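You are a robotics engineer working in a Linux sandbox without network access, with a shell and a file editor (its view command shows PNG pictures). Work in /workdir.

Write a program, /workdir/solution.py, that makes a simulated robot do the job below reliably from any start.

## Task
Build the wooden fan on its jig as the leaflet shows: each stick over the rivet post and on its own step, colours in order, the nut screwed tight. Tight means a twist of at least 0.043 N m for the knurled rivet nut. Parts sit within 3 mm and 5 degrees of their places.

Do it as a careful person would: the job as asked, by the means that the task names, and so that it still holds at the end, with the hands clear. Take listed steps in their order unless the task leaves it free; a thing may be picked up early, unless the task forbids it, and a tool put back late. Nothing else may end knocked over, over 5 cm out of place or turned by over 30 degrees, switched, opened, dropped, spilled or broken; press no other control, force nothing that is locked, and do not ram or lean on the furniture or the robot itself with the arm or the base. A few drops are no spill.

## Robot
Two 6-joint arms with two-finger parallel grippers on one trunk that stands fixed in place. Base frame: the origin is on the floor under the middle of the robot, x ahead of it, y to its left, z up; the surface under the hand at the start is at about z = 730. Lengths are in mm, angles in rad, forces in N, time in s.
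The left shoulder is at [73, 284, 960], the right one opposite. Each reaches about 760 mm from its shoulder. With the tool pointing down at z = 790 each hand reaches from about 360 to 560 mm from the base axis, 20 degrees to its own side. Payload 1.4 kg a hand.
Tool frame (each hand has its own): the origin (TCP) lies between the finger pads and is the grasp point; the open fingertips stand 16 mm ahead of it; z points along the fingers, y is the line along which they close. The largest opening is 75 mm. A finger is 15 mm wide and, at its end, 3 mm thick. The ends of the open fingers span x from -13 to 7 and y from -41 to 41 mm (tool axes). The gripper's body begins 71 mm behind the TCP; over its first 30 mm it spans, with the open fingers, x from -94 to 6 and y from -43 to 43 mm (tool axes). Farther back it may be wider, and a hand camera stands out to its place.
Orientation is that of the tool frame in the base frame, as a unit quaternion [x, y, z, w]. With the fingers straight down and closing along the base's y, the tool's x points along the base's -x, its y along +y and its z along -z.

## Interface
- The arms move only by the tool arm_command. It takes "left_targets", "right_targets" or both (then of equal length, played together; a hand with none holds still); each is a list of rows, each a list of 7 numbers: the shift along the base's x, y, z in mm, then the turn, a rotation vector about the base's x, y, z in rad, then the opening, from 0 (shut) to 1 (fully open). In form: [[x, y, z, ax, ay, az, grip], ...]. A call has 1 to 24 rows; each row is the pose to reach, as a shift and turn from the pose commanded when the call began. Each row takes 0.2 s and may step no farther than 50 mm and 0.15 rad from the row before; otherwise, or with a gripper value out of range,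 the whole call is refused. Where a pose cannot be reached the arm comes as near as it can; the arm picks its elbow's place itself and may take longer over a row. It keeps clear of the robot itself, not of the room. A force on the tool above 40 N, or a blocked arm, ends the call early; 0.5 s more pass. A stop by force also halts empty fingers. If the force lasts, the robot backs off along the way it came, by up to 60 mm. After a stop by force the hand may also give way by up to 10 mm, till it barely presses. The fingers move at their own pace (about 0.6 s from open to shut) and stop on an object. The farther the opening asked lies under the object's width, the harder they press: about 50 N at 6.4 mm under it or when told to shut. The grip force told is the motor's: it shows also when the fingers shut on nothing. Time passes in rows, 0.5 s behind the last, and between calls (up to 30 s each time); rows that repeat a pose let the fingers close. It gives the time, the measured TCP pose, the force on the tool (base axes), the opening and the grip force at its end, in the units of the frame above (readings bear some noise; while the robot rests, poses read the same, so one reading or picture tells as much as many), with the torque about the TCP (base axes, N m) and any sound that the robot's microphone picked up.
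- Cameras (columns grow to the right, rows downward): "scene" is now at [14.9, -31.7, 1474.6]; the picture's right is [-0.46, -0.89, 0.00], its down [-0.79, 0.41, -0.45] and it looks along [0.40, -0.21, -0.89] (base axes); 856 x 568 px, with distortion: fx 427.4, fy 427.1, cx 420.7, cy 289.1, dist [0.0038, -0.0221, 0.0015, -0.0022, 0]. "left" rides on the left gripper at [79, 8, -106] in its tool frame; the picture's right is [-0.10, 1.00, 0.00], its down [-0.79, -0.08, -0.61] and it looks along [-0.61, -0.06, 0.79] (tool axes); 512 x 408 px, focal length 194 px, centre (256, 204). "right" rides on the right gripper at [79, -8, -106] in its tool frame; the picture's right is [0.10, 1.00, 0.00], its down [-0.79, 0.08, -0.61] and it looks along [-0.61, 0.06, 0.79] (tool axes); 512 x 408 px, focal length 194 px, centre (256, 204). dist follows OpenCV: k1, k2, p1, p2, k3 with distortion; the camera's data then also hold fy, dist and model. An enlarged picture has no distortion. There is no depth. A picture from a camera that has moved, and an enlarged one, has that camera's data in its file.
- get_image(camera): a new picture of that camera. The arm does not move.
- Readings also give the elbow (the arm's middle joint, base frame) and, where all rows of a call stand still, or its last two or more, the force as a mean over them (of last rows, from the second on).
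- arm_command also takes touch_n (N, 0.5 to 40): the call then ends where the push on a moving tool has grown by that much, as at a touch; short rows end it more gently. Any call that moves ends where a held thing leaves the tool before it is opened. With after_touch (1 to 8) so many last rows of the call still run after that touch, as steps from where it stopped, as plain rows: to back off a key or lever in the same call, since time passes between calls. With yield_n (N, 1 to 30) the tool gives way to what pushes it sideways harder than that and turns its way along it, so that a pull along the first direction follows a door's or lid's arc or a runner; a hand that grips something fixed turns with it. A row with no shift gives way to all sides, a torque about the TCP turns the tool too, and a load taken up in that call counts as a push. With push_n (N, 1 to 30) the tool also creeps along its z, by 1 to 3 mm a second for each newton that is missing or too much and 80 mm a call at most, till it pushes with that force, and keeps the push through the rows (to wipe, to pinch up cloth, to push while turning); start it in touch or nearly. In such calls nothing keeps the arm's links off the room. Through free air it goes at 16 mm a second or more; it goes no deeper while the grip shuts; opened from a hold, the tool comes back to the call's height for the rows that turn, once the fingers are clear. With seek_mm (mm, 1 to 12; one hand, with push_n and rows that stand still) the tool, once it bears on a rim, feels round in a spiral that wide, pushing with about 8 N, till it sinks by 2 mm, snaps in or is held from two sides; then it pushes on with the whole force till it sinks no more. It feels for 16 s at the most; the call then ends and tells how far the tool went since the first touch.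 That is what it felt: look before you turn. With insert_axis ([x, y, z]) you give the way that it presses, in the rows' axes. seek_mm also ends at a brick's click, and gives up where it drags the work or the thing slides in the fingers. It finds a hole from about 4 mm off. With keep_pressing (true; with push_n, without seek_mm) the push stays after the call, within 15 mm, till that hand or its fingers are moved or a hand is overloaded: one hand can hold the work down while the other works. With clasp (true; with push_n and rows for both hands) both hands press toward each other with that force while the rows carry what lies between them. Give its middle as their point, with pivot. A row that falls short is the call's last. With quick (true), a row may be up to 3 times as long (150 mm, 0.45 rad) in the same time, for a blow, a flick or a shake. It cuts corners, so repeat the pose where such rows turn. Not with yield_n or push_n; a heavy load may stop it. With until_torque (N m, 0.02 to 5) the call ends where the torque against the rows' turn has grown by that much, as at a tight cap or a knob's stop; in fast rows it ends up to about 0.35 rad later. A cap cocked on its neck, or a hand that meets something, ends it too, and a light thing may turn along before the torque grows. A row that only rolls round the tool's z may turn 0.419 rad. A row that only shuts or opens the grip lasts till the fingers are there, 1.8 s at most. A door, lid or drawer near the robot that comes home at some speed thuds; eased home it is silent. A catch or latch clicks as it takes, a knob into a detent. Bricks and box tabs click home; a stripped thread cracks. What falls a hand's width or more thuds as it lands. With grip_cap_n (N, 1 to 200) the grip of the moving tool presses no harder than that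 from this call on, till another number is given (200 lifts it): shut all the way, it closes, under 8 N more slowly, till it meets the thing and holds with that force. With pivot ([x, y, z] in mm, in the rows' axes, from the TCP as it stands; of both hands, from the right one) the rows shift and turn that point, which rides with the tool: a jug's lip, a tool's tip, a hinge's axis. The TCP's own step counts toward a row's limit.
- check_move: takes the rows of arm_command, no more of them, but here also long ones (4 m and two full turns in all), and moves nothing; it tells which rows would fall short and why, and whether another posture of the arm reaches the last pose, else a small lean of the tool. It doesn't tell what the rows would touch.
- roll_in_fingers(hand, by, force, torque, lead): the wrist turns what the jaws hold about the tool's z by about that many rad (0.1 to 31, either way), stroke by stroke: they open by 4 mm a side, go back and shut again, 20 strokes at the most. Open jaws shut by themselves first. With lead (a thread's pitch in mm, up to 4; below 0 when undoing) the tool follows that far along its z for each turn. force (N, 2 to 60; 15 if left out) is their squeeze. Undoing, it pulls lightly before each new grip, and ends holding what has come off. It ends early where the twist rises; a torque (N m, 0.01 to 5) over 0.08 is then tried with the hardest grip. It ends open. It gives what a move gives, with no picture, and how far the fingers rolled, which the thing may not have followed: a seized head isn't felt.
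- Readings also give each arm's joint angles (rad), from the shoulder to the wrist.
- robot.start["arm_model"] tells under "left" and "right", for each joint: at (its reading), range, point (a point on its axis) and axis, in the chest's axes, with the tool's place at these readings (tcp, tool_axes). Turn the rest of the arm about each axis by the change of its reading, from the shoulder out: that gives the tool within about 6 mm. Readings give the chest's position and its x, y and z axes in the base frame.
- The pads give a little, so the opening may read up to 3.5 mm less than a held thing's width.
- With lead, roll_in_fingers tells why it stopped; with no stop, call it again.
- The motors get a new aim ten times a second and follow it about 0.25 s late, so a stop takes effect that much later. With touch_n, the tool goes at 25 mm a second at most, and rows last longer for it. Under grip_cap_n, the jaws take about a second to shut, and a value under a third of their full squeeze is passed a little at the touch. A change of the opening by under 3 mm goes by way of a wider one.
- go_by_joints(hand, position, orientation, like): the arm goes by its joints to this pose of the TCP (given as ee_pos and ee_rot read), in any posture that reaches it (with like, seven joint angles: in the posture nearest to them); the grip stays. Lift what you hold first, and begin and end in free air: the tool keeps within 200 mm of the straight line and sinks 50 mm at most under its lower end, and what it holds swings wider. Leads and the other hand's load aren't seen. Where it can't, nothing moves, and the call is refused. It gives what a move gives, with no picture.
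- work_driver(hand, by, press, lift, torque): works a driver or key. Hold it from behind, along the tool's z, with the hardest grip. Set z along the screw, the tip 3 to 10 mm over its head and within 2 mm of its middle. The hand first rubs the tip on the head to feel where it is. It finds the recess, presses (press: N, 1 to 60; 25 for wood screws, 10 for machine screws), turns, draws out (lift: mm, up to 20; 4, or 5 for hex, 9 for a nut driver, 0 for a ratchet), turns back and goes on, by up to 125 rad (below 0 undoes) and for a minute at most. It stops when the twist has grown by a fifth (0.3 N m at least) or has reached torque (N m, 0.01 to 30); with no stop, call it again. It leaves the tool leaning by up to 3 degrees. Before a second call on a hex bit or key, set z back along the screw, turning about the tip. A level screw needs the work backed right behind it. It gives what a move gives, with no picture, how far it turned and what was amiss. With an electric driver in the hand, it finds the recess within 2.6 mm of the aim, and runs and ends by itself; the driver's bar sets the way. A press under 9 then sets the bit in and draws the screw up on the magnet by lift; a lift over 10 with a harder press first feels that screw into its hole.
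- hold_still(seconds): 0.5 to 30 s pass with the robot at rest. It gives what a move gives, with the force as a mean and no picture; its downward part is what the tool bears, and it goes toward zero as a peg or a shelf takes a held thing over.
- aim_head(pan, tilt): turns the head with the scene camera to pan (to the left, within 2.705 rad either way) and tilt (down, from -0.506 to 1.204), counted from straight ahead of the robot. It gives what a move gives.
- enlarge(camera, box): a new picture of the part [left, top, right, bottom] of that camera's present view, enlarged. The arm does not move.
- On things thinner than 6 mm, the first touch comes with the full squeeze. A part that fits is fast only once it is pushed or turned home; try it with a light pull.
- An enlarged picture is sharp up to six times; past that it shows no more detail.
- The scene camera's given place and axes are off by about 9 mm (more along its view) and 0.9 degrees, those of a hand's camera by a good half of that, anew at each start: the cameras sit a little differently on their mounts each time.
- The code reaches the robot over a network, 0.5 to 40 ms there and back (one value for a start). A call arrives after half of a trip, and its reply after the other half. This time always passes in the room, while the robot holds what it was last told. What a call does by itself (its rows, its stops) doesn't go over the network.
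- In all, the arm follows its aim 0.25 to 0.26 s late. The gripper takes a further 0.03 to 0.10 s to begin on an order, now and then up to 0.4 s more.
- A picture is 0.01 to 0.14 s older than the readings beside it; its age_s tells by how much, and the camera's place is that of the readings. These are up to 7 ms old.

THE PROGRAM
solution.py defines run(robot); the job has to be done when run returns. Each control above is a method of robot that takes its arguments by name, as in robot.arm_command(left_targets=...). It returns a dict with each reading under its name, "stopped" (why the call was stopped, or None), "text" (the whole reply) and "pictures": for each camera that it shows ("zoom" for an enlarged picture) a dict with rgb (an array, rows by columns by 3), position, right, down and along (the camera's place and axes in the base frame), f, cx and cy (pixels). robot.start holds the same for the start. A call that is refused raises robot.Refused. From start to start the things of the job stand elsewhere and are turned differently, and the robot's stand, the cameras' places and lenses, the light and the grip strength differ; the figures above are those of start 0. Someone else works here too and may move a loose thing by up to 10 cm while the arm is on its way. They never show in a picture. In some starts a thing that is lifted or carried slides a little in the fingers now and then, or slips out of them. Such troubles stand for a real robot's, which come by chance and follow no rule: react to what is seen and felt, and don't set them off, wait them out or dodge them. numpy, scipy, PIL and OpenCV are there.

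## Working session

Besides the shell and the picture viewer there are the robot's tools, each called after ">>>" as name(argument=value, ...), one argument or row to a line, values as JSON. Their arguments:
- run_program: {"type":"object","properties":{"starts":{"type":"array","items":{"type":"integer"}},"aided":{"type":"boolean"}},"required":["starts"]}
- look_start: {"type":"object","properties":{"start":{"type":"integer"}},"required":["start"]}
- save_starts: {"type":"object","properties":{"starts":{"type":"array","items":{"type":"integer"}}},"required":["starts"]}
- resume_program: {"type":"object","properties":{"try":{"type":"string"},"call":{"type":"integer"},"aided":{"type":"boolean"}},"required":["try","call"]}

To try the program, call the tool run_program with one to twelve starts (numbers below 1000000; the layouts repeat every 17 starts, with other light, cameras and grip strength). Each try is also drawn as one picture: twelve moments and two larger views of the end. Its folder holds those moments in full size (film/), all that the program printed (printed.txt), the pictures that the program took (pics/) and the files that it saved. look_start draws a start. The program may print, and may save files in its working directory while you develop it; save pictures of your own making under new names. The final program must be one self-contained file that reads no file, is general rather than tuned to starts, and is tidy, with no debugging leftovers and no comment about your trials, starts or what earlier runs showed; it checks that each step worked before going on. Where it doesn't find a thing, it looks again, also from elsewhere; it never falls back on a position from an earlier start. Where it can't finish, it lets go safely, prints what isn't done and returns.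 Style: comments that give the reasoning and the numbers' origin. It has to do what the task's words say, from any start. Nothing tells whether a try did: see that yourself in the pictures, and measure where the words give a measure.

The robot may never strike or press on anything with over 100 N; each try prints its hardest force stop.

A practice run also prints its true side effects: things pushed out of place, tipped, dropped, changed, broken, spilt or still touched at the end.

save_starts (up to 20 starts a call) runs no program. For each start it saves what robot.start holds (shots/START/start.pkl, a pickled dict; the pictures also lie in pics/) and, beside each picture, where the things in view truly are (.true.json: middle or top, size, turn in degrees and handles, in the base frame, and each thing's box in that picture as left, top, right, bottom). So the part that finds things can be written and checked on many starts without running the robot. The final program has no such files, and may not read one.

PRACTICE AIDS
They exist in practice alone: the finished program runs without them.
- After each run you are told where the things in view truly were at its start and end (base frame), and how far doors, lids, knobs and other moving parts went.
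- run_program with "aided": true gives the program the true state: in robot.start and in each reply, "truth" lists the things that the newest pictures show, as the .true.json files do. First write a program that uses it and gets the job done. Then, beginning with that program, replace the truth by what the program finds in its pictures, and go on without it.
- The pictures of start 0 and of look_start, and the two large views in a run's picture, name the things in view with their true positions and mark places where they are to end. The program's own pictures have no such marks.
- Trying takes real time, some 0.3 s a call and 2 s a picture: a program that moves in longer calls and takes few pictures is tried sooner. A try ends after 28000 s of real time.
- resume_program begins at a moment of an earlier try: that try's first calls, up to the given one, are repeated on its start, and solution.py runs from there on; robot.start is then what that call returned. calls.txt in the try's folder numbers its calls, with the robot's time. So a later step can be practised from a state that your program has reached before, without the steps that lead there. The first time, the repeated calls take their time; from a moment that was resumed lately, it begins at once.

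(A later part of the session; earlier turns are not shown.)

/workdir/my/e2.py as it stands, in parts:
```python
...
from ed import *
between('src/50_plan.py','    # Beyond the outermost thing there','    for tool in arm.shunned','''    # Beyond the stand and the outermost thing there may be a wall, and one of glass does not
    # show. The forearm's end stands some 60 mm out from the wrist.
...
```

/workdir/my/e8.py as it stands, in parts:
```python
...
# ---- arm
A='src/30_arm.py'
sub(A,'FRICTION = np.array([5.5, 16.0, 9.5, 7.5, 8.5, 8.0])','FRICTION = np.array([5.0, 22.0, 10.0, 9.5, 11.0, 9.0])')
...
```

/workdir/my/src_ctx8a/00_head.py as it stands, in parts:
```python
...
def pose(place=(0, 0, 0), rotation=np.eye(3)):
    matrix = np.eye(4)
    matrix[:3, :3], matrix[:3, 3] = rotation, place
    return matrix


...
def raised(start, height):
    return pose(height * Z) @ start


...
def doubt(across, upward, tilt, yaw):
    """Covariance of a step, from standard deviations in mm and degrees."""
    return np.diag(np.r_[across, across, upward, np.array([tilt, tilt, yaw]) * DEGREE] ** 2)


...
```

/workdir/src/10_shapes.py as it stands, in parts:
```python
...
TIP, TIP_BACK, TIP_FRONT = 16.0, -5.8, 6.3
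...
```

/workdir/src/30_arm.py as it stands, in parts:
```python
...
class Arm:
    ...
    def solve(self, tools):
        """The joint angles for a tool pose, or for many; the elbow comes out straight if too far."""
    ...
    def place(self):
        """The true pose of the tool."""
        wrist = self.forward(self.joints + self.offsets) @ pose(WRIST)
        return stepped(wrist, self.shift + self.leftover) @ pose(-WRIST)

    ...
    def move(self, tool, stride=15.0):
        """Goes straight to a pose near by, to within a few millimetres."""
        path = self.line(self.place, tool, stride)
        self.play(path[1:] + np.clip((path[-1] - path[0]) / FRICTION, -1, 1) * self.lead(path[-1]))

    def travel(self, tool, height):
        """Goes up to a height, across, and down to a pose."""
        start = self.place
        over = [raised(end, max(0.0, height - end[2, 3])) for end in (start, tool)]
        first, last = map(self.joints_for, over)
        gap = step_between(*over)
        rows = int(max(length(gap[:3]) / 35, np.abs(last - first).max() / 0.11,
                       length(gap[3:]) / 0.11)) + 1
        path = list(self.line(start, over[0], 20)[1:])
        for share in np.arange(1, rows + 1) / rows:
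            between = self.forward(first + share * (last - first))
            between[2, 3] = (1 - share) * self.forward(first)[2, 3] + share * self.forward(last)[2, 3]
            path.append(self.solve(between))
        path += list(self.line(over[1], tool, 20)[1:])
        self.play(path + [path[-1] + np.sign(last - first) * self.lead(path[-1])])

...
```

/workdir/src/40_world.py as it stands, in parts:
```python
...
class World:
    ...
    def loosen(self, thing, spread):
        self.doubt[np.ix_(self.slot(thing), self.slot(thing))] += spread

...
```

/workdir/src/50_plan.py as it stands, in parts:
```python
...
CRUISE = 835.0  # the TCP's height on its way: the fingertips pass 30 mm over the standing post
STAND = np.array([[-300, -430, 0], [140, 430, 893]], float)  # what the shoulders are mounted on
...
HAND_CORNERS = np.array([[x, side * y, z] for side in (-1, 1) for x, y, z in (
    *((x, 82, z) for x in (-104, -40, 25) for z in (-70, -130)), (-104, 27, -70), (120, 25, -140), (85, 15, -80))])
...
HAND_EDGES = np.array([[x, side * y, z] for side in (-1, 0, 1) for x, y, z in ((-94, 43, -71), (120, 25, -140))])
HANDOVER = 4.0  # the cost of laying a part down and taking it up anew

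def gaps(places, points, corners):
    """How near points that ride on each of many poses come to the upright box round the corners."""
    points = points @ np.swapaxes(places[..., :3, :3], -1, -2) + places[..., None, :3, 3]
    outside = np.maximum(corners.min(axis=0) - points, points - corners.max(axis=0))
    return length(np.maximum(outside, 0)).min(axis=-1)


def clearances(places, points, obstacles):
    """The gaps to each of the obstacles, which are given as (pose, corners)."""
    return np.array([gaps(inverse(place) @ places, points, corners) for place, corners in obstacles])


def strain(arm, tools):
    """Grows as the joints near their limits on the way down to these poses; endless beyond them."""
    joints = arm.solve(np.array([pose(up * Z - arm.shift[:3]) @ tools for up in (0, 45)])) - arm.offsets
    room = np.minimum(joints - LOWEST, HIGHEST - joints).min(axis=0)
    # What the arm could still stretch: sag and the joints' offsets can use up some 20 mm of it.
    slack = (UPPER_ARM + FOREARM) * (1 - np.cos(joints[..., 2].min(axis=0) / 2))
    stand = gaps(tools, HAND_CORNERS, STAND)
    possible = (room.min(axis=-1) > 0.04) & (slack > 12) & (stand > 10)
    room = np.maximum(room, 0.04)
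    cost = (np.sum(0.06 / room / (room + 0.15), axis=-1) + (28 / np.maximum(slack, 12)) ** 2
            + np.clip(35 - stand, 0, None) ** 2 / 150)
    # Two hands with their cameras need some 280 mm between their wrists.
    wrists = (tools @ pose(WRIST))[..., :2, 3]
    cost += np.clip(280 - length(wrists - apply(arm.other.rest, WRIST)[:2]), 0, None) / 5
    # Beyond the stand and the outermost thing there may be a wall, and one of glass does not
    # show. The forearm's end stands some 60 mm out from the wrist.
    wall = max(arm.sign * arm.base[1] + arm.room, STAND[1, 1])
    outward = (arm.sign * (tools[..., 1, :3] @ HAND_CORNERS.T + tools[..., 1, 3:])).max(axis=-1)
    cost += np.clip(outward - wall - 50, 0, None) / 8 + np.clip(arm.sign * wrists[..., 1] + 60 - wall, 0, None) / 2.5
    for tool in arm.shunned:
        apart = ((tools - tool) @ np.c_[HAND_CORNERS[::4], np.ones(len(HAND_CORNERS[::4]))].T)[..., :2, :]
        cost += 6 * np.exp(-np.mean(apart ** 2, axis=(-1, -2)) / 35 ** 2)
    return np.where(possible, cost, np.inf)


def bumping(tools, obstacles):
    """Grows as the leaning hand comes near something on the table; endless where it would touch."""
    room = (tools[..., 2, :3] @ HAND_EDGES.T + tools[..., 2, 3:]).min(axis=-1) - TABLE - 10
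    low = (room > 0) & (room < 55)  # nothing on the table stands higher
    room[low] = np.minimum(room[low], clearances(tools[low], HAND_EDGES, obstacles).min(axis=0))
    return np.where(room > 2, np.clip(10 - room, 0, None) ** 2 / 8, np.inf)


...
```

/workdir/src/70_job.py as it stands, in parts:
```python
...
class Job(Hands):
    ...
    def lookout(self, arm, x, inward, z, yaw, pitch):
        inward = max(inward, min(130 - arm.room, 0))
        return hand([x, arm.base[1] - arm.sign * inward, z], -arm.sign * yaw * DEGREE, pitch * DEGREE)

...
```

```bash
cd /workdir; cat src/70_job.py; cat dev/build.sh dev/wrap.py dev/y1.py dev/ed.py
```

```text
# ------------------------------------------------------------------------------------------
# The job, in the leaflet's order.
# ------------------------------------------------------------------------------------------

HALF_FAN = ["guard", "red", "orange", "yellow", "green", "blue"]
# Where a hand goes to look round: its x, how far inward of its shoulder, its z, its yaw inward and
# its pitch (degrees). It goes outward only as far as the room is known to be free.
LOOKOUTS = [(330, 0, 975, 0, 12), (310, 170, 975, 20, 12), (270, 20, 960, 0, -15),
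            (250, 240, 940, 0, -15), (270, -200, 960, -35, 0), (400, 90, 930, 0, 14),
            (380, 280, 920, 0, 14), (380, -150, 930, -30, 12), (300, 90, 900, -25, 0), (300, 200, 900, 45, 0)]
SETBACKS = 12  # for one part, before giving up


def leaflet():
    """The name of each part in turn, with the poses on the jig that all count as its place."""
    top = STEP_HEIGHTS[-1] - GUARD_KIND.bottom
    steps = [("post", -SOCKET_DEPTH, 0), ("washer", WASHER_HEIGHT, 0)]
    steps += [(name, height - KINDS[name].bottom, angle)
              for name, height, angle in zip(HALF_FAN + HALF_FAN[::-1], STEP_HEIGHTS, STEP_ANGLES)]
    steps += [("washer", top + WASHER_HEIGHT, 0), ("nut", POST_TOP + NUT_HEIGHT + 0.5, 0)]
    return [(name, np.array([level(z * Z, yaw + more) for more in
                             np.linspace(0, 2 * np.pi, KINDS[name].folds, endpoint=False)]))
            for name, z, yaw in steps]


class Job(Hands):
    def __init__(self, robot):
        super().__init__(robot)
        self.steps, self.tight = leaflet(), False
        self.working, self.table = self.arms[0], None
        self.direct = False  # whether the part in hand was taken so that it can go straight to its place
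        self.vain_rounds = 0

    @property
    def to_do(self):
        return self.steps[len(self.fitted()):]

    def lacking(self, name):
        held = sum(bool(arm.held) and arm.held.name == name for arm in self.arms)
        return sum(other == name for other, _ in self.to_do) - held - len(self.loose(name))

    def missing(self):
        return {name for name in KINDS if self.lacking(name) > 0} | ({"jig"} - {
            thing.name for thing in self.world.things})

    def needed(self):
        return {"jig", *(name for name, _ in self.to_do[:1])}

    def use(self, arm):
        if self.working is not arm:
            self.working.travel(self.working.rest, 900)
        self.working = arm

    def look_round(self, setbacks):
        """Looks from place to place till each arm knows its errors and nothing is missing."""
        lookouts = [(arm, *lookout) for pair in range(0, len(LOOKOUTS), 2) for arm in self.arms[::-1]
                    for lookout in LOOKOUTS[pair:pair + 2]]
        first, last = self.table is None, self.working
        if not first:  # what has gone missing is most likely near where the hand was at work
            lookouts.sort(key=lambda lookout: length((self.lookout(*lookout) - last.place)[:2, 3])
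                          + 200 * (lookout[0] is not last))
        for count, (arm, *lookout) in enumerate(lookouts, 1):
            self.use(arm)
            arm.opening = 0 if arm.calibrated else OPENING
            # Each new round looks a little differently.
            arm.travel(self.lookout(arm, *lookout) @ level(yaw=0.25 * np.sin(setbacks)), 900)
            if not arm.calibrated:
                self.calibrate(arm)
            if arm.calibrated:
                self.search(arm, self.missing(), count > 4 or not first)
            for name in COLOURS:
                if self.lacking(name) < 0:  # the one known nearest to the newest has been moved there
                    *older, newest = self.loose(name)
                    self.world.forget(min(older or [newest], key=lambda old: length((old.pose - newest.pose)[:3, 3])))
            if first and self.world.things:
                self.mark_out()
            if not self.missing() and all(arm.calibrated for arm in self.arms) and (count >= 4 or not first):
                break
        if self.missing() & self.needed() or first and self.missing():
            self.vain_rounds += 1
            raise Trouble("not found: " + ", ".join(sorted(self.missing())))
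        self.vain_rounds = 0
        if first:
            self.table = self.mark_out()

    def lookout(self, arm, x, inward, z, yaw, pitch):
        inward = max(inward, min(130 - arm.room, 0))
        return hand([x, arm.base[1] - arm.sign * inward, z], -arm.sign * yaw * DEGREE, pitch * DEGREE)

    def mark_out(self):
        """The table reaches at least as far as the things on it, and so does the free room.

        Each arm is to rest folded up high, and turned as far outward as that room allows.
        """
        corners = np.vstack([apply(*obstacle) for obstacle in self.obstacles()])[:, :2]
        for arm in self.arms:
            arm.room = np.max(arm.sign * (corners[:, 1] - arm.base[1]))
            # The folded hand stands 300 mm out from the swing axis.
            swing = arm.sign * np.arcsin(np.clip(arm.room / 300, 0, 0.85))
            arm.rest = hand(arm.base + turn(swing * Z) @ [200, 0, 30], swing)
        return corners.min(axis=0) - 15, corners.max(axis=0)

    def obstacles(self, but=None):
        obstacles = [(thing.place, thing.kind.corners) for thing in self.world.things if thing is not but]
        if self.jig in self.world.things:
            obstacles += [(self.jig.pose @ level(yaw=angle), step) for angle, step in zip(STEP_ANGLES, STEPS)]
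        return obstacles + [(place, RACK) for place in self.racks]

    def plan_for(self, thing, goals):
        obstacles = self.obstacles(thing)
        if isinstance(thing.kind, Toppled):
            upright = thing.kind.upright
            spots = free_spots(upright, obstacles, self.table)
            costs = taking(self.arms, upright, spots, obstacles).min(axis=(0, 2))
            spots = spots[costs <= costs.min() + 0.5] @ pose(upright.bottom * Z)
            stood = np.array([level(yaw=yaw) @ thing.kind.stood for yaw in np.arange(0, 360, 20) * DEGREE])
            goals = (inverse(self.jig.pose) @ spots[:, None] @ stood).reshape(-1, 4, 4)
        return plan(self.arms, thing, goals, self.jig.pose, obstacles, self.table)

    def choose(self):
        """Of two like parts, takes one that lies in the way, else the one that leaves the easier work."""
        name, goals = self.to_do[0]
        later, choices = [goals for other, goals in self.to_do[1:] if other == name], []
        for thing in [thing for thing in self.loose(name) if thing.strayed or thing.times_laid] or self.loose(name):
            cost, *way = self.plan_for(thing, goals)
            cost += sum(min(self.plan_for(other, then)[0], 100) for then in later
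                        for other in self.loose(name) if other is not thing)
            choices.append((cost, thing, *way))
        return min(choices, key=lambda choice: choice[0])

    def make_room(self, part, setbacks):
        """Drags a part toward the side where a finger has the more room; the sides take turns in a tie."""
        obstacles = self.obstacles(part)
        costs = taking(self.arms, part.kind, part.pose, obstacles) + 2 * part.kind.costs
        arm, grip = np.unravel_index(np.argmin(costs), costs.shape)
        tool, sides = part.pose @ part.kind.grips[grip], (-1, 1)[::(-1) ** (setbacks % 2)]
        side = max(sides, key=lambda side: finger_room(
            part, tool, np.array([[0, side * 22, TIP]]), obstacles).min(initial=20))
        self.use(self.arms[arm])
        self.drag(self.working, part, part.kind.grips[grip], side * unit(tool[:3, 1] * (X + Y)))

    def fetch(self, setbacks):
        cost, part, arm, grip, goal, direct = self.choose()
        if cost == np.inf:
            self.world.forget(part)  # it may have been seen amiss
            raise Trouble(f"neither arm can bring the {part.name} to its place")
        if self.hemmed_in and part.strayed:
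            return self.make_room(part, setbacks)
        self.direct = direct and not isinstance(part.kind, Toppled)
        self.use(arm)
        self.pick(arm, part, grip)
        if self.direct:
            self.deliver(arm, goal)
        elif direct:
            self.lay_down(arm, self.jig.pose @ goal)
            self.world.forget(part)  # a new look tells how it has come to stand
        else:
            self.lay_down(arm, goal)

    def deliver(self, arm, goal):
        {POST_KIND: self.seat_post, NUT_KIND: self.start_nut}.get(arm.held.kind, self.thread)(arm, goal)
        self.checked = False
        self.let_go(arm, goal, self.jig)

    def put_aside(self, arm):
        """Lays the held part where it is easiest to take up again, else where it came from."""
        part, obstacles = arm.held, self.obstacles(arm.held)
        spots = free_spots(part.kind, obstacles, self.table)
        tools = spots @ inverse(part.pose)
        costs = (strain(arm, tools) + bumping(tools, obstacles)
                 + taking(self.arms, part.kind, spots, obstacles).min(axis=(0, 2)))
        self.lay_down(arm, spots[np.argmin(costs)] if np.isfinite(costs).any() else part.came_from)

    def check(self):
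        """The last part must lie within the task's 3 mm and 5 degrees, with a margin, in some view."""
        part, views = self.fitted()[-1], viewpoints(self.arms, self.jig.pose)
        if length((self.working.place - self.jig.pose)[:2, 3]) < 60 and self.working.place[2, 3] < 880:
            views.insert(0, (self.working, None))
        for arm, tool in views:
            if tool is not None:
                self.use(arm)
                arm.travel(tool, CRUISE)
                self.see_jig(arm, 8)
            step = self.offset(arm, part)
            if step is not None and length(step[:2]) < 2.5 and abs(step[2]) < 3 and abs(step[5]) < 4 * DEGREE:
                self.checked = True
                return
        self.checked = True
        self.lose(part)

    def advance(self, setbacks):
        """Does the next thing, whatever state the last one has left."""
        holding = next((arm for arm in self.arms if arm.held), None)
        if self.table is None or self.missing() & self.needed():
            self.look_round(setbacks)
        elif holding:
            self.use(holding)
            goals = self.to_do[0][1]
            costs = strain(holding, self.aim(holding, goals))
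            if self.direct and setbacks % 3 and costs.min() < 4 * HANDOVER:
                self.deliver(holding, goals[np.argmin(costs)])
            else:
                self.put_aside(holding)
        elif not self.checked:
            self.check()
        elif self.to_do:
            self.fetch(setbacks)
        else:
            nut = self.fitted()[-1]
            arm, *stroke = best_stroke(self.arms, self.jig.pose @ level(nut.pose[2, 3] * Z))
            self.use(arm)
            self.tighten(arm, nut, *stroke)
            self.tight = True

    def withdraw(self):
        """After a setback: finds out whether the part is still held, and lifts the hand clear."""
        arm = self.working
        if arm.held:
            arm.set_fingers(0)
            if not self.holds(arm, arm.held.kind):
                self.world.forget(arm.held)
                arm.held = None
        if not arm.held:
            arm.set_fingers(min(arm.width + 8, OPENING))
        arm.move(raised(arm.place, max(CRUISE + 25 - arm.place[2, 3], 1)), 8)
        self.attempt(arm.regain)

    def work(self):
        """Goes on till the nut is tight, or till one step has cost too much."""
        (moves, setbacks), went_well = np.zeros((2, len(self.steps) + 1), int), True
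        while not self.tight and setbacks.max() <= SETBACKS and moves.max() <= 4 * SETBACKS and self.vain_rounds < 2:
            went_well = (went_well or self.attempt(self.withdraw)) and self.attempt(
                self.advance, setbacks[len(self.fitted())])
            moves[len(self.fitted())] += 1
            setbacks[len(self.fitted())] += not went_well

    def attempt(self, action, *arguments):
        try:
            action(*arguments)
        except (Trouble, self.working.robot.Refused) as trouble:
            print(f"Setback: {trouble}.")
            return False
        return True

    def leave(self, arm):
        """Sets down whatever the hand still holds, and takes it clear."""
        self.use(arm)
        self.withdraw()
        if arm.held:
            self.attempt(self.put_aside, arm)
        arm.travel(arm.rest, 900)


def run(robot):
    job = Job(robot)
    for arm in job.arms:
        job.attempt(arm.regain)
        job.attempt(arm.travel, arm.rest, 940)
    job.work()
    for arm in job.arms:
        if arm is job.working or arm.held:
            job.attempt(job.leave, arm)
    if not job.tight:
        print("Not done: " + ", ".join([f"fit the {name}" for name, _ in job.to_do] + ["tighten the nut."]))
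#!/bin/bash
# build.sh [dev files...]: no args = clean build
cd /workdir; cat src/*.py > solution.py; for f in "$@"; do cat dev/$f.py >> solution.py; done; python3 -m py_compile solution.py


# ================= development wrapper (not part of the final program) =================
import zlib, pickle, time, os, json, traceback
np.set_printoptions(precision=2, suppress=True, linewidth=200)
_LOG = open('log.txt', 'w'); _FITS = []; _PECKS = []; _STATE = dict(t=0.0, calls=0, pic=0)
def log(*a):
    print(f"[{_STATE['t']:6.1f} c{_STATE['calls']}]", *a, file=_LOG, flush=True)
def dg(s): return np.r_[s[:3], s[3:] / DEGREE]
class _Robot:
    def __init__(s, r): s._r = r; s.start = r.start; s.Refused = r.Refused
    def __getattr__(s, n):
        if n.startswith('__'): raise AttributeError(n)
        def f(**kw):
            r = getattr(s._r, n)(**kw); _STATE['calls'] += 1; _STATE['t'] = r.get('time_s', _STATE['t']); _STATE['last'] = r if 'right_wrist_force' in r else _STATE.get('last')
            if n not in ('arm_command', 'enlarge', 'get_image') or r.get('stopped') or 'reach' in r['text'] or 'sound' in r['text'] or 'heard' in r['text'] or 'short' in r['text']:
                log('CALL', n, {k: v for k, v in kw.items() if 'targets' not in k}, ' | '.join(l for l in r['text'].split('\n') if not l.startswith(('left_', 'right_', 'chest', 'time_s', 'head'))))
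            return r
        return f
def overlay(view, shape, place, label=''):
    im = (np.clip((view.picture.rgb[:, :, ::-1] / 255) ** .75 * 1.1, 0, 1) * 255).astype(np.uint8).copy()
    px = view.draw(shape, place)[1]; ok = view.free[view.cell(px)] > 0
    for u in px[ok]: cv2.circle(im, (int(round(u[0])), int(round(u[1]))), 0 if view.picture.focal < 300 else 1, (255, 0, 255), -1)
    cv2.putText(im, label, (4, 400), 0, .5, (0, 0, 255), 1, cv2.LINE_AA); return im
_best_fit = best_fit
def best_fit(views, shape, place, prior, radius, yaws=(0.0,), *a, **kw):
    t = time.process_time(); fit = _best_fit(views, shape, place, prior, radius, yaws, *a, **kw); n = len(_FITS)
    name = {id(k.shape): s for s, k in globals().items() if isinstance(k, Kind)}.get(id(shape), 'other').replace('_KIND', ''); tag = 'jig' if name == 'other' and shape.lines and np.ptp(shape.lines[0][:, 0]) > 100 else name
    log(f'  fit{n} {tag} q={fit.quality:.2f} n={fit.count} r={radius:.0f}', dg(fit.step), f'{time.process_time() - t:.2f}s')
    _FITS.append(dict(name=name, tag=tag, shape=None if name != 'other' else [l.astype(np.float32) for l in shape.lines], bodies=shape.bodies if name == 'other' else None, place=place, prior=prior, radius=radius, yaws=yaws, step=fit.step, q=fit.quality,
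                      views=[(v.picture.number, v.camera, zlib.compress(np.packbits(v.free).tobytes())) for v in views]))
    return fit
_pic_init = Picture.__init__
def _pi(s, data):
    _pic_init(s, data); s.number = _STATE['calls']
Picture.__init__ = _pi
def _traced(cls, name, after=None):
    f = getattr(cls, name)
    def g(s, *a, **kw):
        if not after: log(name, *[getattr(x, 'name', getattr(x, 'side', '')) for x in a])
        r = f(s, *a, **kw)
        if after: after(s, a, r)
        return r
    setattr(cls, name, g)
_traced(Arm, 'settle', lambda s, a, r: log('  settle miss(read)', dg(step_between(a[0], s.place)), 'dq', (s.joints - s.joints_for(a[0])) * 1e3, s.led * 1e3) or _PECKS.append((s.side, s.joints, s.solve(s.sent), s.joints_for(a[0]), np.sign(s.led), s.joints_for(raised(a[0], 20)))))
_make_up = Arm.make_up
def _mu(s, tool):
    m = step_between(tool, s.place)[:3]; _make_up(s, tool); log('  make_up', m, '->', step_between(tool, s.place)[:3])
Arm.make_up = _mu
_traced(Arm, 'sink', lambda s, a, r: log('  sink miss(read)', dg(step_between(a[0], s.place)), 'F', _STATE['last'][s.side + '_wrist_force']))
_traced(Arm, 'set_fingers', lambda s, a, r: log('  fingers', a[0], '->', s.width, _STATE['last'][s.side + '_gripper_force']))
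_traced(World, 'learn', lambda s, a, r: log('    learn', a[1].name, a[1].pose[:3, 3], round(yaw_of(a[1].pose) / DEGREE, 1), 'off', a[0].offsets / DEGREE, 'left', dg(a[0].leftover)))
_trouble = Trouble.__init__
def _tr(s, *a):
    log('TROUBLE', *a); _STATE['lost'] = _STATE.get('lost', 0) + ('not found' in a[0]); _trouble(s, *a)
Trouble.__init__ = _tr
for _n in ('pick', 'let_go', 'arrive', 'engage', 'lay_down', 'start_nut', 'tighten'): _traced(Hands, _n)
for _n in ('look_round', 'withdraw', 'put_aside', 'leave'): _traced(Job, _n)
_traced(Hands, 'miss', lambda s, a, r: log('  MISS', dg(r)))
_traced(Hands, 'see_held', lambda s, a, r: log('  in hand', dg(step_between(DOWN, a[0].held.pose)), a[0].width))
_traced(Hands, 'see_post', lambda s, a, r: log('  post', r.step[:2], round(r.quality, 2), r.count))
_traced(Hands, 'offset', lambda s, a, r: log('OFFSET', a[1].name, None if r is None else dg(r), a[1].pose[2, 3]))
_traced(Eyes, 'calibrate', lambda s, a, r: log('CAL', a[0].side, a[0].calibrated, a[0].mount[:3, 3]))
_traced(Eyes, 'search', lambda s, a, r: log('SEARCHED', a[0].side, a[0].place[:3, 3], 'missing', sorted(s.missing()), [(t.name + '*' * (t.kind.folds == 1), t.pose[:3, 3].round().astype(int).tolist(), round(yaw_of(t.pose) / DEGREE)) for t in s.world.things if (t.name in SMALL_PARTS or t.strayed) and not t.carrier]))
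_traced(Arm, 'swing', lambda s, a, r: log('  swing', round(a[2] / DEGREE), round(a[3] / DEGREE), 'twist', s.twist, 'w', s.width, 'F', _STATE['last'][s.side + '_wrist_force'], 'miss', dg(step_between(a[0] @ level(yaw=a[3]) @ a[1], s.place))))
_traced(Job, 'choose', lambda s, a, r: log('PLAN', len(s.to_do), f'{r[0]:.1f}', r[1].name, r[1].pose[:3, 3], r[2].side, dg(step_between(DOWN, r[3]))[3:], r[4][:3, 3], round(yaw_of(r[4]) / DEGREE), r[5]))
_advance = Job.advance
def _adv(s, n):
    if _STATE['calls'] > 1200: raise KeyboardInterrupt
    checkpoint(s, f'fitted {len(s.fitted())} setbacks {n}'); _advance(s, n)
Job.advance = _adv
_panorama = Arm.panorama
def _pano(s):
    p = _panorama(s); cv2.imwrite(f'pano{p.number}.jpg', np.clip(p.rgb[:, :, ::-1], 0, 255).astype(np.uint8), [cv2.IMWRITE_JPEG_QUALITY, 96])
    json.dump(dict(f=float(p.focal), cx=float(p.centre[0] + .5), cy=float(p.centre[1] + .5)), open(f'pano{p.number}.json', 'w')); return p
Arm.panorama = _pano
class _Pickler(pickle.Pickler):
    def persistent_id(s, o):
        if isinstance(o, _Robot): return 'robot'
        if isinstance(o, Picture): return 'lens'
        if isinstance(o, (Kind, Shape)):
            for n, k in globals().items():
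                if n == 'TOPPLED':
                    for nn, kk in k.items():
                        if kk is o or kk.shape is o: return f'TOPPLED["{nn}"]' + ('' if kk is o else '.shape')
                if n.endswith('_KIND') and (k is o or k.shape is o): return n + ('' if k is o else '.shape')
        if isinstance(o, type) and o.__name__ in ('Job', 'Arm', 'World', 'Thing'): return o.__name__
def checkpoint(job, tag=''):
    _Pickler(open(f"ck_{_STATE['calls']}.pkl", 'wb')).dump(job); log('CHECKPOINT', tag)
def restore(robot, path):
    class U(pickle.Unpickler):
        def persistent_load(s, n):
            if n == 'lens': return Picture(pickle.load(open('/workdir/shots/0/start.pkl', 'rb'))['pictures']['right'])
            return robot if n == 'robot' else eval(n)
    _STATE['calls'] = int(path.split('_')[-1][:-4]); job = U(open(path, 'rb')).load()
    job.steps = leaflet(); job.last_turns = getattr(job, 'last_turns', 0.0)
    if not hasattr(job.arms[0], 'shift'):
        for a in job.arms: a.shift = np.zeros(6)
        old = job.world.doubt; keep = np.r_[0:6, 12:18, 18:24, 30:36, 36:len(old) + 12]
        job.world.doubt = np.zeros((len(old) + 12,) * 2); job.world.doubt[np.ix_(keep, keep)] = old
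    for a in job.arms: a.read(robot.start)
    return job
def finish(robot, path):
    job = restore(robot, path); job.work()
    for arm in job.arms:
        if arm is job.working or arm.held: job.attempt(job.leave, arm)
    print('tight' if job.tight else 'NOT DONE'); return job
_run = globals().get('run')
def run(robot):
    try: (globals().get('main') or _run)(_Robot(robot))
    except KeyboardInterrupt: print('dev stop')
    except Exception: log(traceback.format_exc()); print(traceback.format_exc()[-150:])
    finally: pickle.dump(_FITS, open('fits.pkl', 'wb')); pickle.dump(_PECKS, open('pecks.pkl', 'wb'))

# ---- experiment: pick, forced drop on the way, search, pick again
_START = int(os.getcwd().split('start')[-1].split('/')[0]) if 'start' in os.getcwd() else -1
_rng = np.random.default_rng(_START + 1); _X = dict(cut=None, drops=0, done=False, name=None, truth=[]); _CAP = 400
class _Next(BaseException): pass
_play = Arm.play
def _cutplay(s, path, **o):
    if _X['cut'] is None or not s.held: return _play(s, path, **o)
    n = max(1, int(_X['cut'] * len(path))); _X['cut'] = None; _play(s, path[:n]); s.opening = s.held.kind.width + 14
    _play(s, list(path[n:n + 2]) + [path[min(n + 1, len(path) - 1)]] * 3); log('FORCED DROP at', s.place[:3, 3]); raise Trouble('dev drop')
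Arm.play = _cutplay
def _deliver(s, arm, goal):
    mouth = raised(goal, POST_TOP - arm.held.kind.bottom - goal[2, 3]) if arm.held.name != 'post' else raised(goal, SOCKET_DEPTH)
    if _X['drops'] > 0: _X['drops'] -= 1; _X['cut'] = _rng.uniform(0.05, 0.6 if arm.held.name == 'nut' else 0.8)
    s.arrive(arm, mouth); _X['done'] = True; log('RECOVERED', arm.held.name); s.put_aside(arm); raise _Next
Job.deliver = _deliver
_taken = Eyes.taken
def _tk(s, place, name):
    x, y, _ = apply(inverse(s.jig.pose), place[:3, 3])
    return _taken(s, place, name) or name == 'nut' and abs(np.hypot(x, y) - 137) < 22 and abs(np.arctan2(y, x)) < STEP_ANGLES[0] + 0.25
Eyes.taken = _tk
_rg = _Robot.__getattr__
def _ga(s, n):
    f = _rg(s, n)
    def g(**k):
        r = f(**k)
        if n == 'get_image' and r.get('truth'):
            t = r['truth']; t = t.get('things', t) if isinstance(t, dict) else t
            log('  truth', [(x['name'][:9], x['centre'], x['yaw'], x.get('tilt')) for x in t if _X['name'] and _X['name'] in x['name']])
        return r
    return g
_Robot.__getattr__ = _ga
_traced(Hands, 'drag'); _traced(Eyes, 'reconsider')
def _adv2(s, n):
    if _STATE['calls'] > _CAP: raise KeyboardInterrupt
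    if _STATE['calls'] > _X.get('until', 9999): raise _Next
    checkpoint(s, f'fitted {len(s.fitted())} setbacks {n}'); _advance(s, n)
Job.advance = _adv2
def main(robot):
    job = Job(robot)
    for arm in job.arms: job.attempt(arm.regain); job.attempt(arm.travel, arm.rest, 940)
    while job.table is None: job.attempt(job.advance, 0)
    rest = list(_rng.permutation(list(COLOURS) + ['washer']))
    order = (['nut'] if _START % 17 in (0, 1, 2, 8, 11, 14, 16) else ['post']) + rest
    res = []
    try:
        for name in order:
            k = [i for i, (n, _) in enumerate(job.steps) if n == name]; k = k[0] if _rng.random() < .5 else k[-1]
            job.steps.insert(0, job.steps.pop(k)); job.vain_rounds = 0; job.hemmed_in = False; c0 = _STATE['calls']
            _X.update(drops=1, done=False, name=name, until=c0 + (170 if name in TOPPLED else 110)); log('TEST', name); res.append(f'{name} ...')
            try: job.work()
            except _Next: pass
            res[-1] = f"{name} {'ok' if _X['done'] else 'FAIL'} {_STATE['calls'] - c0}"; log('RESULT', res[-1])
            if not _X['done']:
                job.attempt(job.withdraw)
                if job.working.held: job.attempt(job.put_aside, job.working)
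                job.steps = [st for st in job.steps if st[0] != name]
                for t in job.loose(name) if name in COLOURS else []: pass
    finally: print(res)
def sub(path, a, b, n=1):
    path='/workdir/'+path; s=open(path).read(); assert a in s, (path,a); open(path,'w').write(s.replace(a,b,n))
def between(path, a, b, new):
    path='/workdir/'+path; s=open(path).read(); i=s.index(a); j=s.index(b,i) if b else len(s); open(path,'w').write(s[:i]+new+s[j:])
```

```bash
cd /workdir; cp -r src my/src_ctx9a; cat my/ck.py my/s14.py my/p4.py my/p2.py my/s8.py my/crop.py; cat dev/lg.sh; ls runs 2>/dev/null | tail -3; ls
```

```text
import sys; _a=sys.argv; sys.argv=['x']; exec(open('/workdir/dev/v.py').read().split("if __name__")[0]); sys.argv=_a
def load(path):
    class U(pickle.Unpickler):
        def persistent_load(s, n):
            if n == 'lens': return Picture(pickle.load(open('/workdir/shots/0/start.pkl', 'rb'))['pictures']['right'])
            return None if n == 'robot' else eval(n)
    job=U(open(path,'rb')).load()
    for a in job.arms: a.shunned=getattr(a,'shunned',[])
    for t in job.world.things: t.__dict__.pop('shape',None); t.strayed=getattr(t,'strayed',False)
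    job.hemmed_in=getattr(job,'hemmed_in',False); job.slips=getattr(job,'slips',0)
    return job
def cks(run): return sorted(glob.glob(f'/workdir/runs/{run}/ck_*.pkl'),key=lambda f:int(f.split('_')[-1][:-4]))
def at_pano(job, r, c):
    """puts the arm where it was for the panorama of call c"""
    side=[l for l in open(r.dir+'/log.txt') if f'c{c}] SEARCHED' in l][0].split('SEARCHED ')[1].split()[0]
    arm=job.arms[side=='right']; d=json.load(open(r.files[c-1][:-4]+'.json'))
    cam=pose(d['position'],Rotation.from_matrix(np.array([d['right'],d['down'],d['along']]).T).as_matrix())
    class R: start=pickle.load(open('/workdir/shots/0/start.pkl','rb'))
    arm.joints=arm.solve(cam@inverse(Arm(R,side).mount)); arm.width=0; job.world.fade(arm)
    return arm, r.picture(c)
exec(open('/workdir/my/ck.py').read()); import time
CASES=[('172',(505,-67,758),(316,330,344,358)),('177',(584,-139,753),(323,337,351,365)),('181',(416,-284,758),(268,282,296,310)),('186',(429,-264,764),(164,178,226,240))]
def before(run,c): return [f for f in cks(run) if int(f.split('_')[-1][:-4])<c-13][-1]
if __name__=='__main__':
  ims=[];labs=[]
  for st,p,cs in CASES:
    run='034_start'+st; r=Run(run)
    for c in cs:
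        job=load(before(run,c)); arm,pic=at_pano(job,r,c); v=job.views(arm,[pic])[0]; ch=Chart(v)
        rows=[((ch.corner[:2]+cell).round().tolist(),round(yaw/DEGREE)) for cell,yaw in ch.sticks() if length(ch.corner[:2]+cell-p[:2])<70]
        print(st,c,rows)
        u=v.project(np.array(p,float)).astype(int); im=np.clip(pic.rgb[:,:,::-1],0,255).astype(np.uint8); h=int(110*v.scale(np.array(p,float))); im=cv2.copyMakeBorder(im,900,900,900,900,0); u=np.clip(u+900,h,np.array(im.shape[1::-1])-h)
        ims.append(cv2.resize(im[u[1]-int(.8*h):u[1]+int(.8*h),u[0]-h:u[0]+h],(512,408),interpolation=cv2.INTER_AREA)); labs.append(f'{st} {c}')
  mont(ims,'/workdir/my/m.png',4,0.7,labs)
exec(open('/workdir/my/ck.py').read())
def dense(w):
    back=[[TIP_BACK-0.9*(TIP-z), s*(w/2+o), z] for s in(-1,1) for z in np.arange(16,-63,-4) for o in (0.5,3+(16-z)*.3)]
    palm=[[x,y,-71] for x in np.arange(-94,7,10) for y in np.arange(-43,44,10.75)]
    return {'back':np.array(back),'palm':np.array(palm)}
for run,c in (('173',146),('173',160),('173',187),('173',205),('173',134),('173',173))+tuple(('177',int(a)) for a in sys.argv[1:]):
    job=load(f'/workdir/runs/034_start{run}/ck_{c}.pkl'); cost,t,a,g,e,d=job.choose(); obs=job.obstacles(t); tool=t.pose@g; out=[]
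    names=[x.name for x in job.world.things if x is not t]+[f'step{i}' for i in range(12)]+['rack']*len(job.racks)
    for k,pts in dense(t.opening).items():
        need=[(max([-9]+[h for h in range(-8,40) if clearances(raised(tool,h)[None],pts,[o])[0,0]<=0]),n) for o,n in zip(obs,names)]
        out.append((k,sorted(need)[::-1][:2],'table',round(TABLE-apply(tool,pts)[:,2].min())))
    print(run,c,t.pose[:3,3].round(),round(yaw_of(t.pose)/DEGREE),dg(step_between(DOWN,g))[3:].round(),out)
exec(open('/workdir/my/p1.py').read().split('t0=time')[0])
rng=np.random.default_rng(1)
for name,lay in (('post',0),('post',4),('post',7),('nut',0),('nut',13)):
  for k in range(4):
    job=Job(r); seed(job,lay); t=job.loose(name)[0]; job.world.forget(t)
    if name=='nut':
        for nm,goals in job.steps[:-1]:
            x=job.loose(nm)[0]; job.world.forget(x); job.world.put(x,goals[0],np.eye(6)); x.carrier=job.jig
    t=Thing(name,TOPPLED[name]); p=job.jig.pose@level([rng.uniform(-10,60),rng.uniform(-60,60),0],rng.uniform(0,6.3)) if name=='post' else level([rng.uniform(250,330),job.jig.pose[1,3]+rng.uniform(-100,100),TABLE],rng.uniform(0,6.3))
    job.world.put(t,p,np.eye(6)); out=[]; t0=time.time()
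    for _ in range(3):
        cost,t,a,g,e,d=job.choose(0); e2=job.jig.pose@e if d else e
        out.append(f"{a.side[0]} {cost:.1f} {desc(g)} {d} {e2[:3,3].round()} yaw {yaw_of(e2)/DEGREE:.0f}")
        if d: tool=e2@g; out.append(f'TCP {tool[:3,3].round()} dir {tool[:3,2].round(2)} q {a.solve(tool).round(2)}'); break
        t.pose=e; t.times_laid+=1
    print(name,lay,p[:2,3].round(),round(yaw_of(p)/DEGREE),'|',' | '.join(out),f'{time.time()-t0:.1f}s',flush=True)
exec(open('/workdir/my/ck.py').read()); import time
run, ck, name = sys.argv[1:4]; r=Run(run); ims=[]; labs=[]
_bf=best_fit; ALL=[]
def best_fit(views, shape, *a, **k):
    f=_bf(views, shape, *a, **k); ALL.append((f,views)); return f
for c in map(int, sys.argv[4:]):
    job=load(f'{r.dir}/ck_{ck}.pkl'); job.handled={name}
    cam=[d['views'][0][1] for d in r.fits if d['views'][0][0]==c][-1]
    side=[l for l in open(r.dir+'/log.txt') if f'c{c}] SEARCHED' in l][0].split('SEARCHED ')[1].split()[0]
    arm=job.arms[side=='right']; arm.joints=arm.joints_for(cam@inverse(arm.mount)); arm.seen_at=arm.joints; arm.width=0
    pic=r.picture(c); chart=Chart(job.views(arm,[pic])[0]); t=time.time(); out=[]
    for kind in (KINDS[name], TOPPLED.get(name)):
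        if kind is None: continue
        ALL.clear(); job.find_small_parts(arm,pic,chart,name,kind)
        best=sorted(ALL,key=lambda f:-f[0].quality)[:4]
        print(c, 'lying' if kind.folds==1 else 'up', len(ALL), [(round(f.quality,2), f.count, f.pose[:3,3].round().astype(int).tolist(), round(yaw_of(f.pose)/DEGREE)) for f,_ in best], 'found', [(t.kind.folds,t.pose[:3,3].round().tolist()) for t in job.loose(name)], f'{time.time()-t:.1f}s')
        if best:
            f,v=best[0]; im=overlay(v[0],f.shape,f.pose); u=v[0].project(f.pose[:3,3]).astype(int); u=np.clip(u,110,np.array(im.shape[1::-1])-110)
            ims.append(cv2.resize(im[u[1]-90:u[1]+90,u[0]-110:u[0]+110],(512,408))); labs.append(f'{c} {f.quality:.2f}')
        for t_ in job.loose(name): job.world.forget(t_)
mont(ims,'/workdir/my/m.png',4,0.6,labs)
"""crop.py RUN x,y,z half calls... : crops of panoramas round a point"""
exec(open('/workdir/my/ck.py').read())
def before(run,c): return [f for f in cks(run) if int(f.split('_')[-1][:-4])<c-13][-1]
def crop(run,p,half,c):
    r=Run(run); job=load(before(run,c)); arm,pic=at_pano(job,r,c); v=job.views(arm,[pic])[0]; p=np.array(p,float)
    u=v.project(p).astype(int); im=np.clip(pic.rgb[:,:,::-1],0,255).astype(np.uint8); h=int(half*v.scale(p)); im=cv2.copyMakeBorder(im,900,900,900,900,0); u=np.clip(u+900,h,np.array(im.shape[1::-1])-h)
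    return cv2.resize(im[u[1]-int(.8*h):u[1]+int(.8*h),u[0]-h:u[0]+h],(512,408),interpolation=cv2.INTER_AREA)
if __name__=='__main__':
    ims=[];labs=[]
    for spec in sys.argv[1:]:
        run,p,half,cs=spec.split(':')
        for c in map(int,cs.split(',')): ims.append(crop(run,list(map(float,p.split(','))),float(half),c)); labs.append(f'{run[-3:]} {c}')
    mont(ims,'/workdir/my/m.png',4,0.6,labs)
#!/bin/bash
# lg.sh RUN from_call to_call [extra grep -v pattern]
awk -v a=$2 -v b=$3 '{ if (match($0,/ c[0-9]+\]/)) { c=substr($0,RSTART+2,RLENGTH-3)+0 } if (c>=a && c<=b) print }' /workdir/runs/$1/log.txt | grep -v -e learn -e CHECKPOINT -e "${4:-zzzz}" | sed -e 's/ dq \[.*//' -e 's/ [0-9.]*s$//' -e 's/  */ /g' -e 's/^\[ *[0-9.]* /[/' | cut -c1-170
034_start182
034_start184
034_start186
__pycache__
dev
my
pics
runs
shots
solution.py
src
start0
```

```bash
cd /workdir; cat > my/e1.py <<'EOF'
import sys; sys.path.insert(0,'/workdir/dev'); from ed import *
# 1 stand
sub('src/30_arm.py', "            path.append(self.solve(between))\n", "            path.append(self.solve(clear_of_stand(between)))\n")
sub('src/50_plan.py', '''def strain(arm, tools):''', '''def clear_of_stand(tool):
    """The pose, moved ahead till the hand and its camera have room to pass the stand."""
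    while gaps(tool, HAND_CORNERS, STAND) < 20:
        tool = pose(3 * X) @ tool
    return tool


def strain(arm, tools):''')
sub('src/70_job.py', "arm.move(raised(arm.place, max(CRUISE + 25 - arm.place[2, 3], 1)), 8)", "arm.move(raised(clear_of_stand(arm.place), max(CRUISE + 25 - arm.place[2, 3], 1)), 8)")
# 3 loosen
sub('src/70_job.py', '''                          + 200 * (lookout[0] is not last))
''', '''                          + 200 * (lookout[0] is not last))
            for thing in self.world.things:  # and what has fallen may have nudged others
                self.world.loosen(thing, doubt(3, 0.3, 0.01, 2))
''')
# 4 backs
sub('src/50_plan.py', '''HANDOVER = 4.0''', '''# Between the fingertips and that edge: the fingers' backs and the face of the palm.
HAND_BACK = np.array([[TIP_BACK - 0.9 * (TIP - z), y, z] for z in (-15, -30, -45, -60) for y in (-25, -12, 12, 25)]
                     + [[-85, y, -71] for y in np.linspace(-43, 43, 7)])
HANDOVER = 4.0''')
sub('src/50_plan.py', '''    room[low] = np.minimum(room[low], clearances(tools[low], HAND_EDGES, obstacles).min(axis=0))
''', '''    near = clearances(tools[low], np.vstack([HAND_EDGES, HAND_BACK]), obstacles)
    room[low] = np.minimum(room[low], near.min(axis=0))
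''')
EOF
python3 my/e1.py; dev/build.sh wrap y1; sed -i 's/job.choose(0)/job.choose()/' my/p2.py; python3 my/p2.py; python3 my/p4.py; for s in 172 184; do grep -n -e reconsider -e otherwise -e TEST -e RESULT runs/034_start$s/log.txt | head -20; done; grep -l reconsider runs/034*/log.txt
```

```text
post 0 [ 343. -171.] 52 | r 26.8  False [ 258. -187.  730.] yaw 90 | r 10.3 (-32,0) True [ 211. -592.  750.] yaw -120 | TCP [ 217. -582.  777.] dir [-0.4  -0.69 -0.61] q [-0.74  0.44  2.15 -2.86 -0.89 -1.23] 7.3s
post 0 [ 373. -248.] 153 | r 27.0 R False [ 258. -367.  730.] yaw 90 | r 10.3 (-32,0) True [ 211. -592.  750.] yaw -120 | TCP [ 217. -582.  777.] dir [-0.4  -0.69 -0.61] q [-0.74  0.44  2.15 -2.86 -0.89 -1.23] 7.1s
post 0 [ 365. -236.] -162 | r 26.9 R False [ 258. -367.  730.] yaw 90 | r 10.3 (-32,0) True [ 211. -592.  750.] yaw -120 | TCP [ 217. -582.  777.] dir [-0.4  -0.69 -0.61] q [-0.74  0.44  2.15 -2.86 -0.89 -1.23] 6.8s
post 0 [ 309. -195.] -166 | r 27.2 R False [ 258. -367.  730.] yaw 90 | r 10.3 (-32,0) True [ 211. -592.  750.] yaw -120 | TCP [ 217. -582.  777.] dir [-0.4  -0.69 -0.61] q [-0.74  0.44  2.15 -2.86 -0.89 -1.23] 7.1s
post 4 [273. -99.] 105 | r 27.2  False [ 470. -175.  730.] yaw -80 | r 9.2 (-32,0) True [ 521. -221.  750.] yaw 40 | TCP [ 512. -228.  777.] dir [ 0.61  0.51 -0.61] q [ 0.01  0.63  1.91 -3.33  0.53  0.46] 10.5s
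post 4 [ 276. -178.] 142 | r 26.5 R(-8,0) False [ 474. -175.  730.] yaw -90 | r 9.1 (-32,0) True [ 521. -221.  750.] yaw 40 | TCP [ 512. -228.  777.] dir [ 0.61  0.51 -0.61] q [ 0.01  0.63  1.91 -3.33  0.53  0.46] 10.2s
post 4 [ 259. -161.] -93 | r 25.9 R False [ 474. -175.  730.] yaw -90 | r 9.1 (-32,0) True [ 521. -221.  750.] yaw 40 | TCP [ 512. -228.  777.] dir [ 0.61  0.51 -0.61] q [ 0.01  0.63  1.91 -3.33  0.53  0.46] 9.9s
post 4 [ 267. -135.] -10 | r 26.4 (-8,0) False [ 470. -175.  730.] yaw -80 | r 9.2 (-32,0) True [ 521. -221.  750.] yaw 40 | TCP [ 512. -228.  777.] dir [ 0.61  0.51 -0.61] q [ 0.01  0.63  1.91 -3.33  0.53  0.46] 9.7s
post 7 [474.   2.] -165 | r 27.6 R(8,0) False [ 367. -213.  730.] yaw 120 | r 9.0 (-32,0) True [360. 135. 750.] yaw 60 | TCP [354. 125. 777.] dir [ 0.4   0.69 -0.61] q [ 0.95  0.73  1.74 -3.39  0.08  0.06] 6.5s
post 7 [426. -66.] -10 | r 26.1  False [ 295. -275.  730.] yaw 80 | r 9.0 (-32,0) True [360. 135. 750.] yaw 60 | TCP [354. 125. 777.] dir [ 0.4   0.69 -0.61] q [ 0.95  0.73  1.74 -3.39  0.08  0.06] 6.8s
post 7 [443. -71.] -135 | r 25.9 R False [ 367. -213.  730.] yaw 120 | r 9.0 (-32,0) True [360. 135. 750.] yaw 60 | TCP [354. 125. 777.] dir [ 0.4   0.69 -0.61] q [ 0.95  0.73  1.74 -3.39  0.08  0.06] 6.3s
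post 7 [461. -11.] -29 | r 28.1 (8,0) False [ 298. -215.  730.] yaw 90 | r 9.0 (-32,0) True [360. 135. 750.] yaw 60 | TCP [354. 125. 777.] dir [ 0.4   0.69 -0.61] q [ 0.95  0.73  1.74 -3.39  0.08  0.06] 6.4s
nut 0 [ 253. -219.] 166 | r 8.9 R(-8,0) False [ 215. -528.  730.] yaw 30 | r 3.5 (-8,0) True [ 532. -289.  737.] yaw 0 | TCP [ 517. -289.  748.] dir [ 0.73  0.   -0.68] q [ 0.03  0.69  1.94 -3.45 -0.02 -0.02] 6.6s
nut 0 [ 255. -197.] -52 | r 4.5 (-8,0) True [ 532. -289.  737.] yaw 0 | TCP [ 517. -289.  748.] dir [ 0.73  0.   -0.68] q [ 0.03  0.69  1.94 -3.45 -0.02 -0.02] 0.8s
nut 0 [ 297. -273.] -57 | r 13.0 (-8,0) True [ 532. -289.  737.] yaw 0 | TCP [ 517. -289.  748.] dir [ 0.73  0.   -0.68] q [ 0.03  0.69  1.94 -3.45 -0.02 -0.02] 5.6s
nut 0 [ 291. -223.] -88 | r 69.7  False [ 259. -108.  730.] yaw 60 | r 5.3 (-8,0) True [ 532. -289.  737.] yaw 0 | TCP [ 517. -289.  748.] dir [ 0.73  0.   -0.68] q [ 0.03  0.69  1.94 -3.45 -0.02 -0.02] 6.4s
nut 13 [262. -80.] -113 | r 5.7 R False [ 351. -192.  730.] yaw -70 | r 1.1 (-8,0) True [366.  24. 737.] yaw 80 | TCP [364.   8. 748.] dir [ 0.13  0.72 -0.68] q [ 0.65  0.67  1.92 -3.26  0.52  0.56] 5.2s
nut 13 [ 313. -205.] -70 | r 1.1 (-8,0) True [366.  24. 737.] yaw 80 | TCP [364.   8. 748.] dir [ 0.13  0.72 -0.68] q [ 0.65  0.67  1.92 -3.26  0.52  0.56] 0.9s
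nut 13 [ 265. -227.] -51 | r 1.1 (-8,0) True [366.  24. 737.] yaw 80 | TCP [364.   8. 748.] dir [ 0.13  0.72 -0.68] q [ 0.65  0.67  1.92 -3.26  0.52  0.56] 0.9s
nut 13 [319. -68.] 170 | r 5.7 R False [ 351. -192.  730.] yaw -70 | r 1.1 (-8,0) True [366.  24. 737.] yaw 80 | TCP [364.   8. 748.] dir [ 0.13  0.72 -0.68] q [ 0.65  0.67  1.92 -3.26  0.52  0.56] 5.0s
173 146 [538. 198. 730.] -120 [ 13.  -0. 180.] [('back', [(-9, 'yellow'), (-9, 'yellow')], 'table', 1), ('palm', [(-9, 'yellow'), (-9, 'yellow')], 'table', -84)]
173 160 [536. 198. 729.] -121 [ 13.  -0. 180.] [('back', [(-9, 'yellow'), (-9, 'yellow')], 'table', 2), ('palm', [(-9, 'yellow'), (-9, 'yellow')], 'table', -83)]
173 187 [562. 225. 730.] 100 [0. 0. 0.] [('back', [(-9, 'yellow'), (-9, 'yellow')], 'table', 2), ('palm', [(-9, 'yellow'), (-9, 'yellow')], 'table', -84)]
173 205 [565. 225. 729.] 99 [ 13.  -0. 180.] [('back', [(-9, 'yellow'), (-9, 'yellow')], 'table', 2), ('palm', [(-9, 'yellow'), (-9, 'yellow')], 'table', -83)]
173 134 [389. 519. 731.] -134 [ 25.  -0. 178.] [('back', [(-9, 'yellow'), (-9, 'yellow')], 'table', -1), ('palm', [(-9, 'yellow'), (-9, 'yellow')], 'table', -80)]
173 173 [535. 197. 729.] -121 [  0. -16.   0.] [('back', [(-8, 'jig'), (-9, 'yellow')], 'table', 0), ('palm', [(-9, 'yellow'), (-9, 'yellow')], 'table', -80)]
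146:[  26.5 c64] TEST nut
209:[  62.7 c93] reconsider right nut 
316:[  98.7 c132] reconsider right nut 
386:[ 129.5 c157] reconsider right nut 
390:[ 129.5 c157] TROUBLE the nut lies otherwise than it seemed
403:[ 138.2 c162] reconsider right nut 
407:[ 138.2 c162] TROUBLE the nut lies otherwise than it seemed
416:[ 146.9 c167] reconsider right nut 
420:[ 146.9 c167] TROUBLE the nut lies otherwise than it seemed
433:[ 160.6 c173] reconsider right nut 
437:[ 160.6 c173] TROUBLE the nut lies otherwise than it seemed
446:[ 174.5 c179] reconsider right nut 
450:[ 174.5 c179] TROUBLE the nut lies otherwise than it seemed
463:[ 182.0 c184] reconsider right nut 
467:[ 182.0 c184] TROUBLE the nut lies otherwise than it seemed
476:[ 190.4 c189] reconsider right nut 
480:[ 190.4 c189] TROUBLE the nut lies otherwise than it seemed
489:[ 198.2 c194] reconsider right nut 
515:[ 234.4 c208] reconsider right nut 
519:[ 234.4 c208] TROUBLE the nut lies otherwise than it seemed
219:[  66.9 c151] TEST nut
225:[  71.9 c153] reconsider right nut 
229:[  71.9 c153] TROUBLE the nut lies otherwise than it seemed
238:[  81.3 c158] reconsider right nut 
242:[  81.3 c158] TROUBLE the nut lies otherwise than it seemed
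255:[  87.9 c163] reconsider right nut 
424:[ 200.1 c254] RESULT nut ok 103
425:[ 200.1 c254] TEST yellow
499:[ 271.1 c301] RESULT yellow ok 47
500:[ 271.1 c301] TEST blue
567:[ 332.3 c346] RESULT blue ok 45
568:[ 332.3 c346] TEST washer
660:[ 410.5 c399] RESULT washer ok 53
661:[ 410.5 c399] TEST orange
runs/034_start172/log.txt
runs/034_start184/log.txt
```

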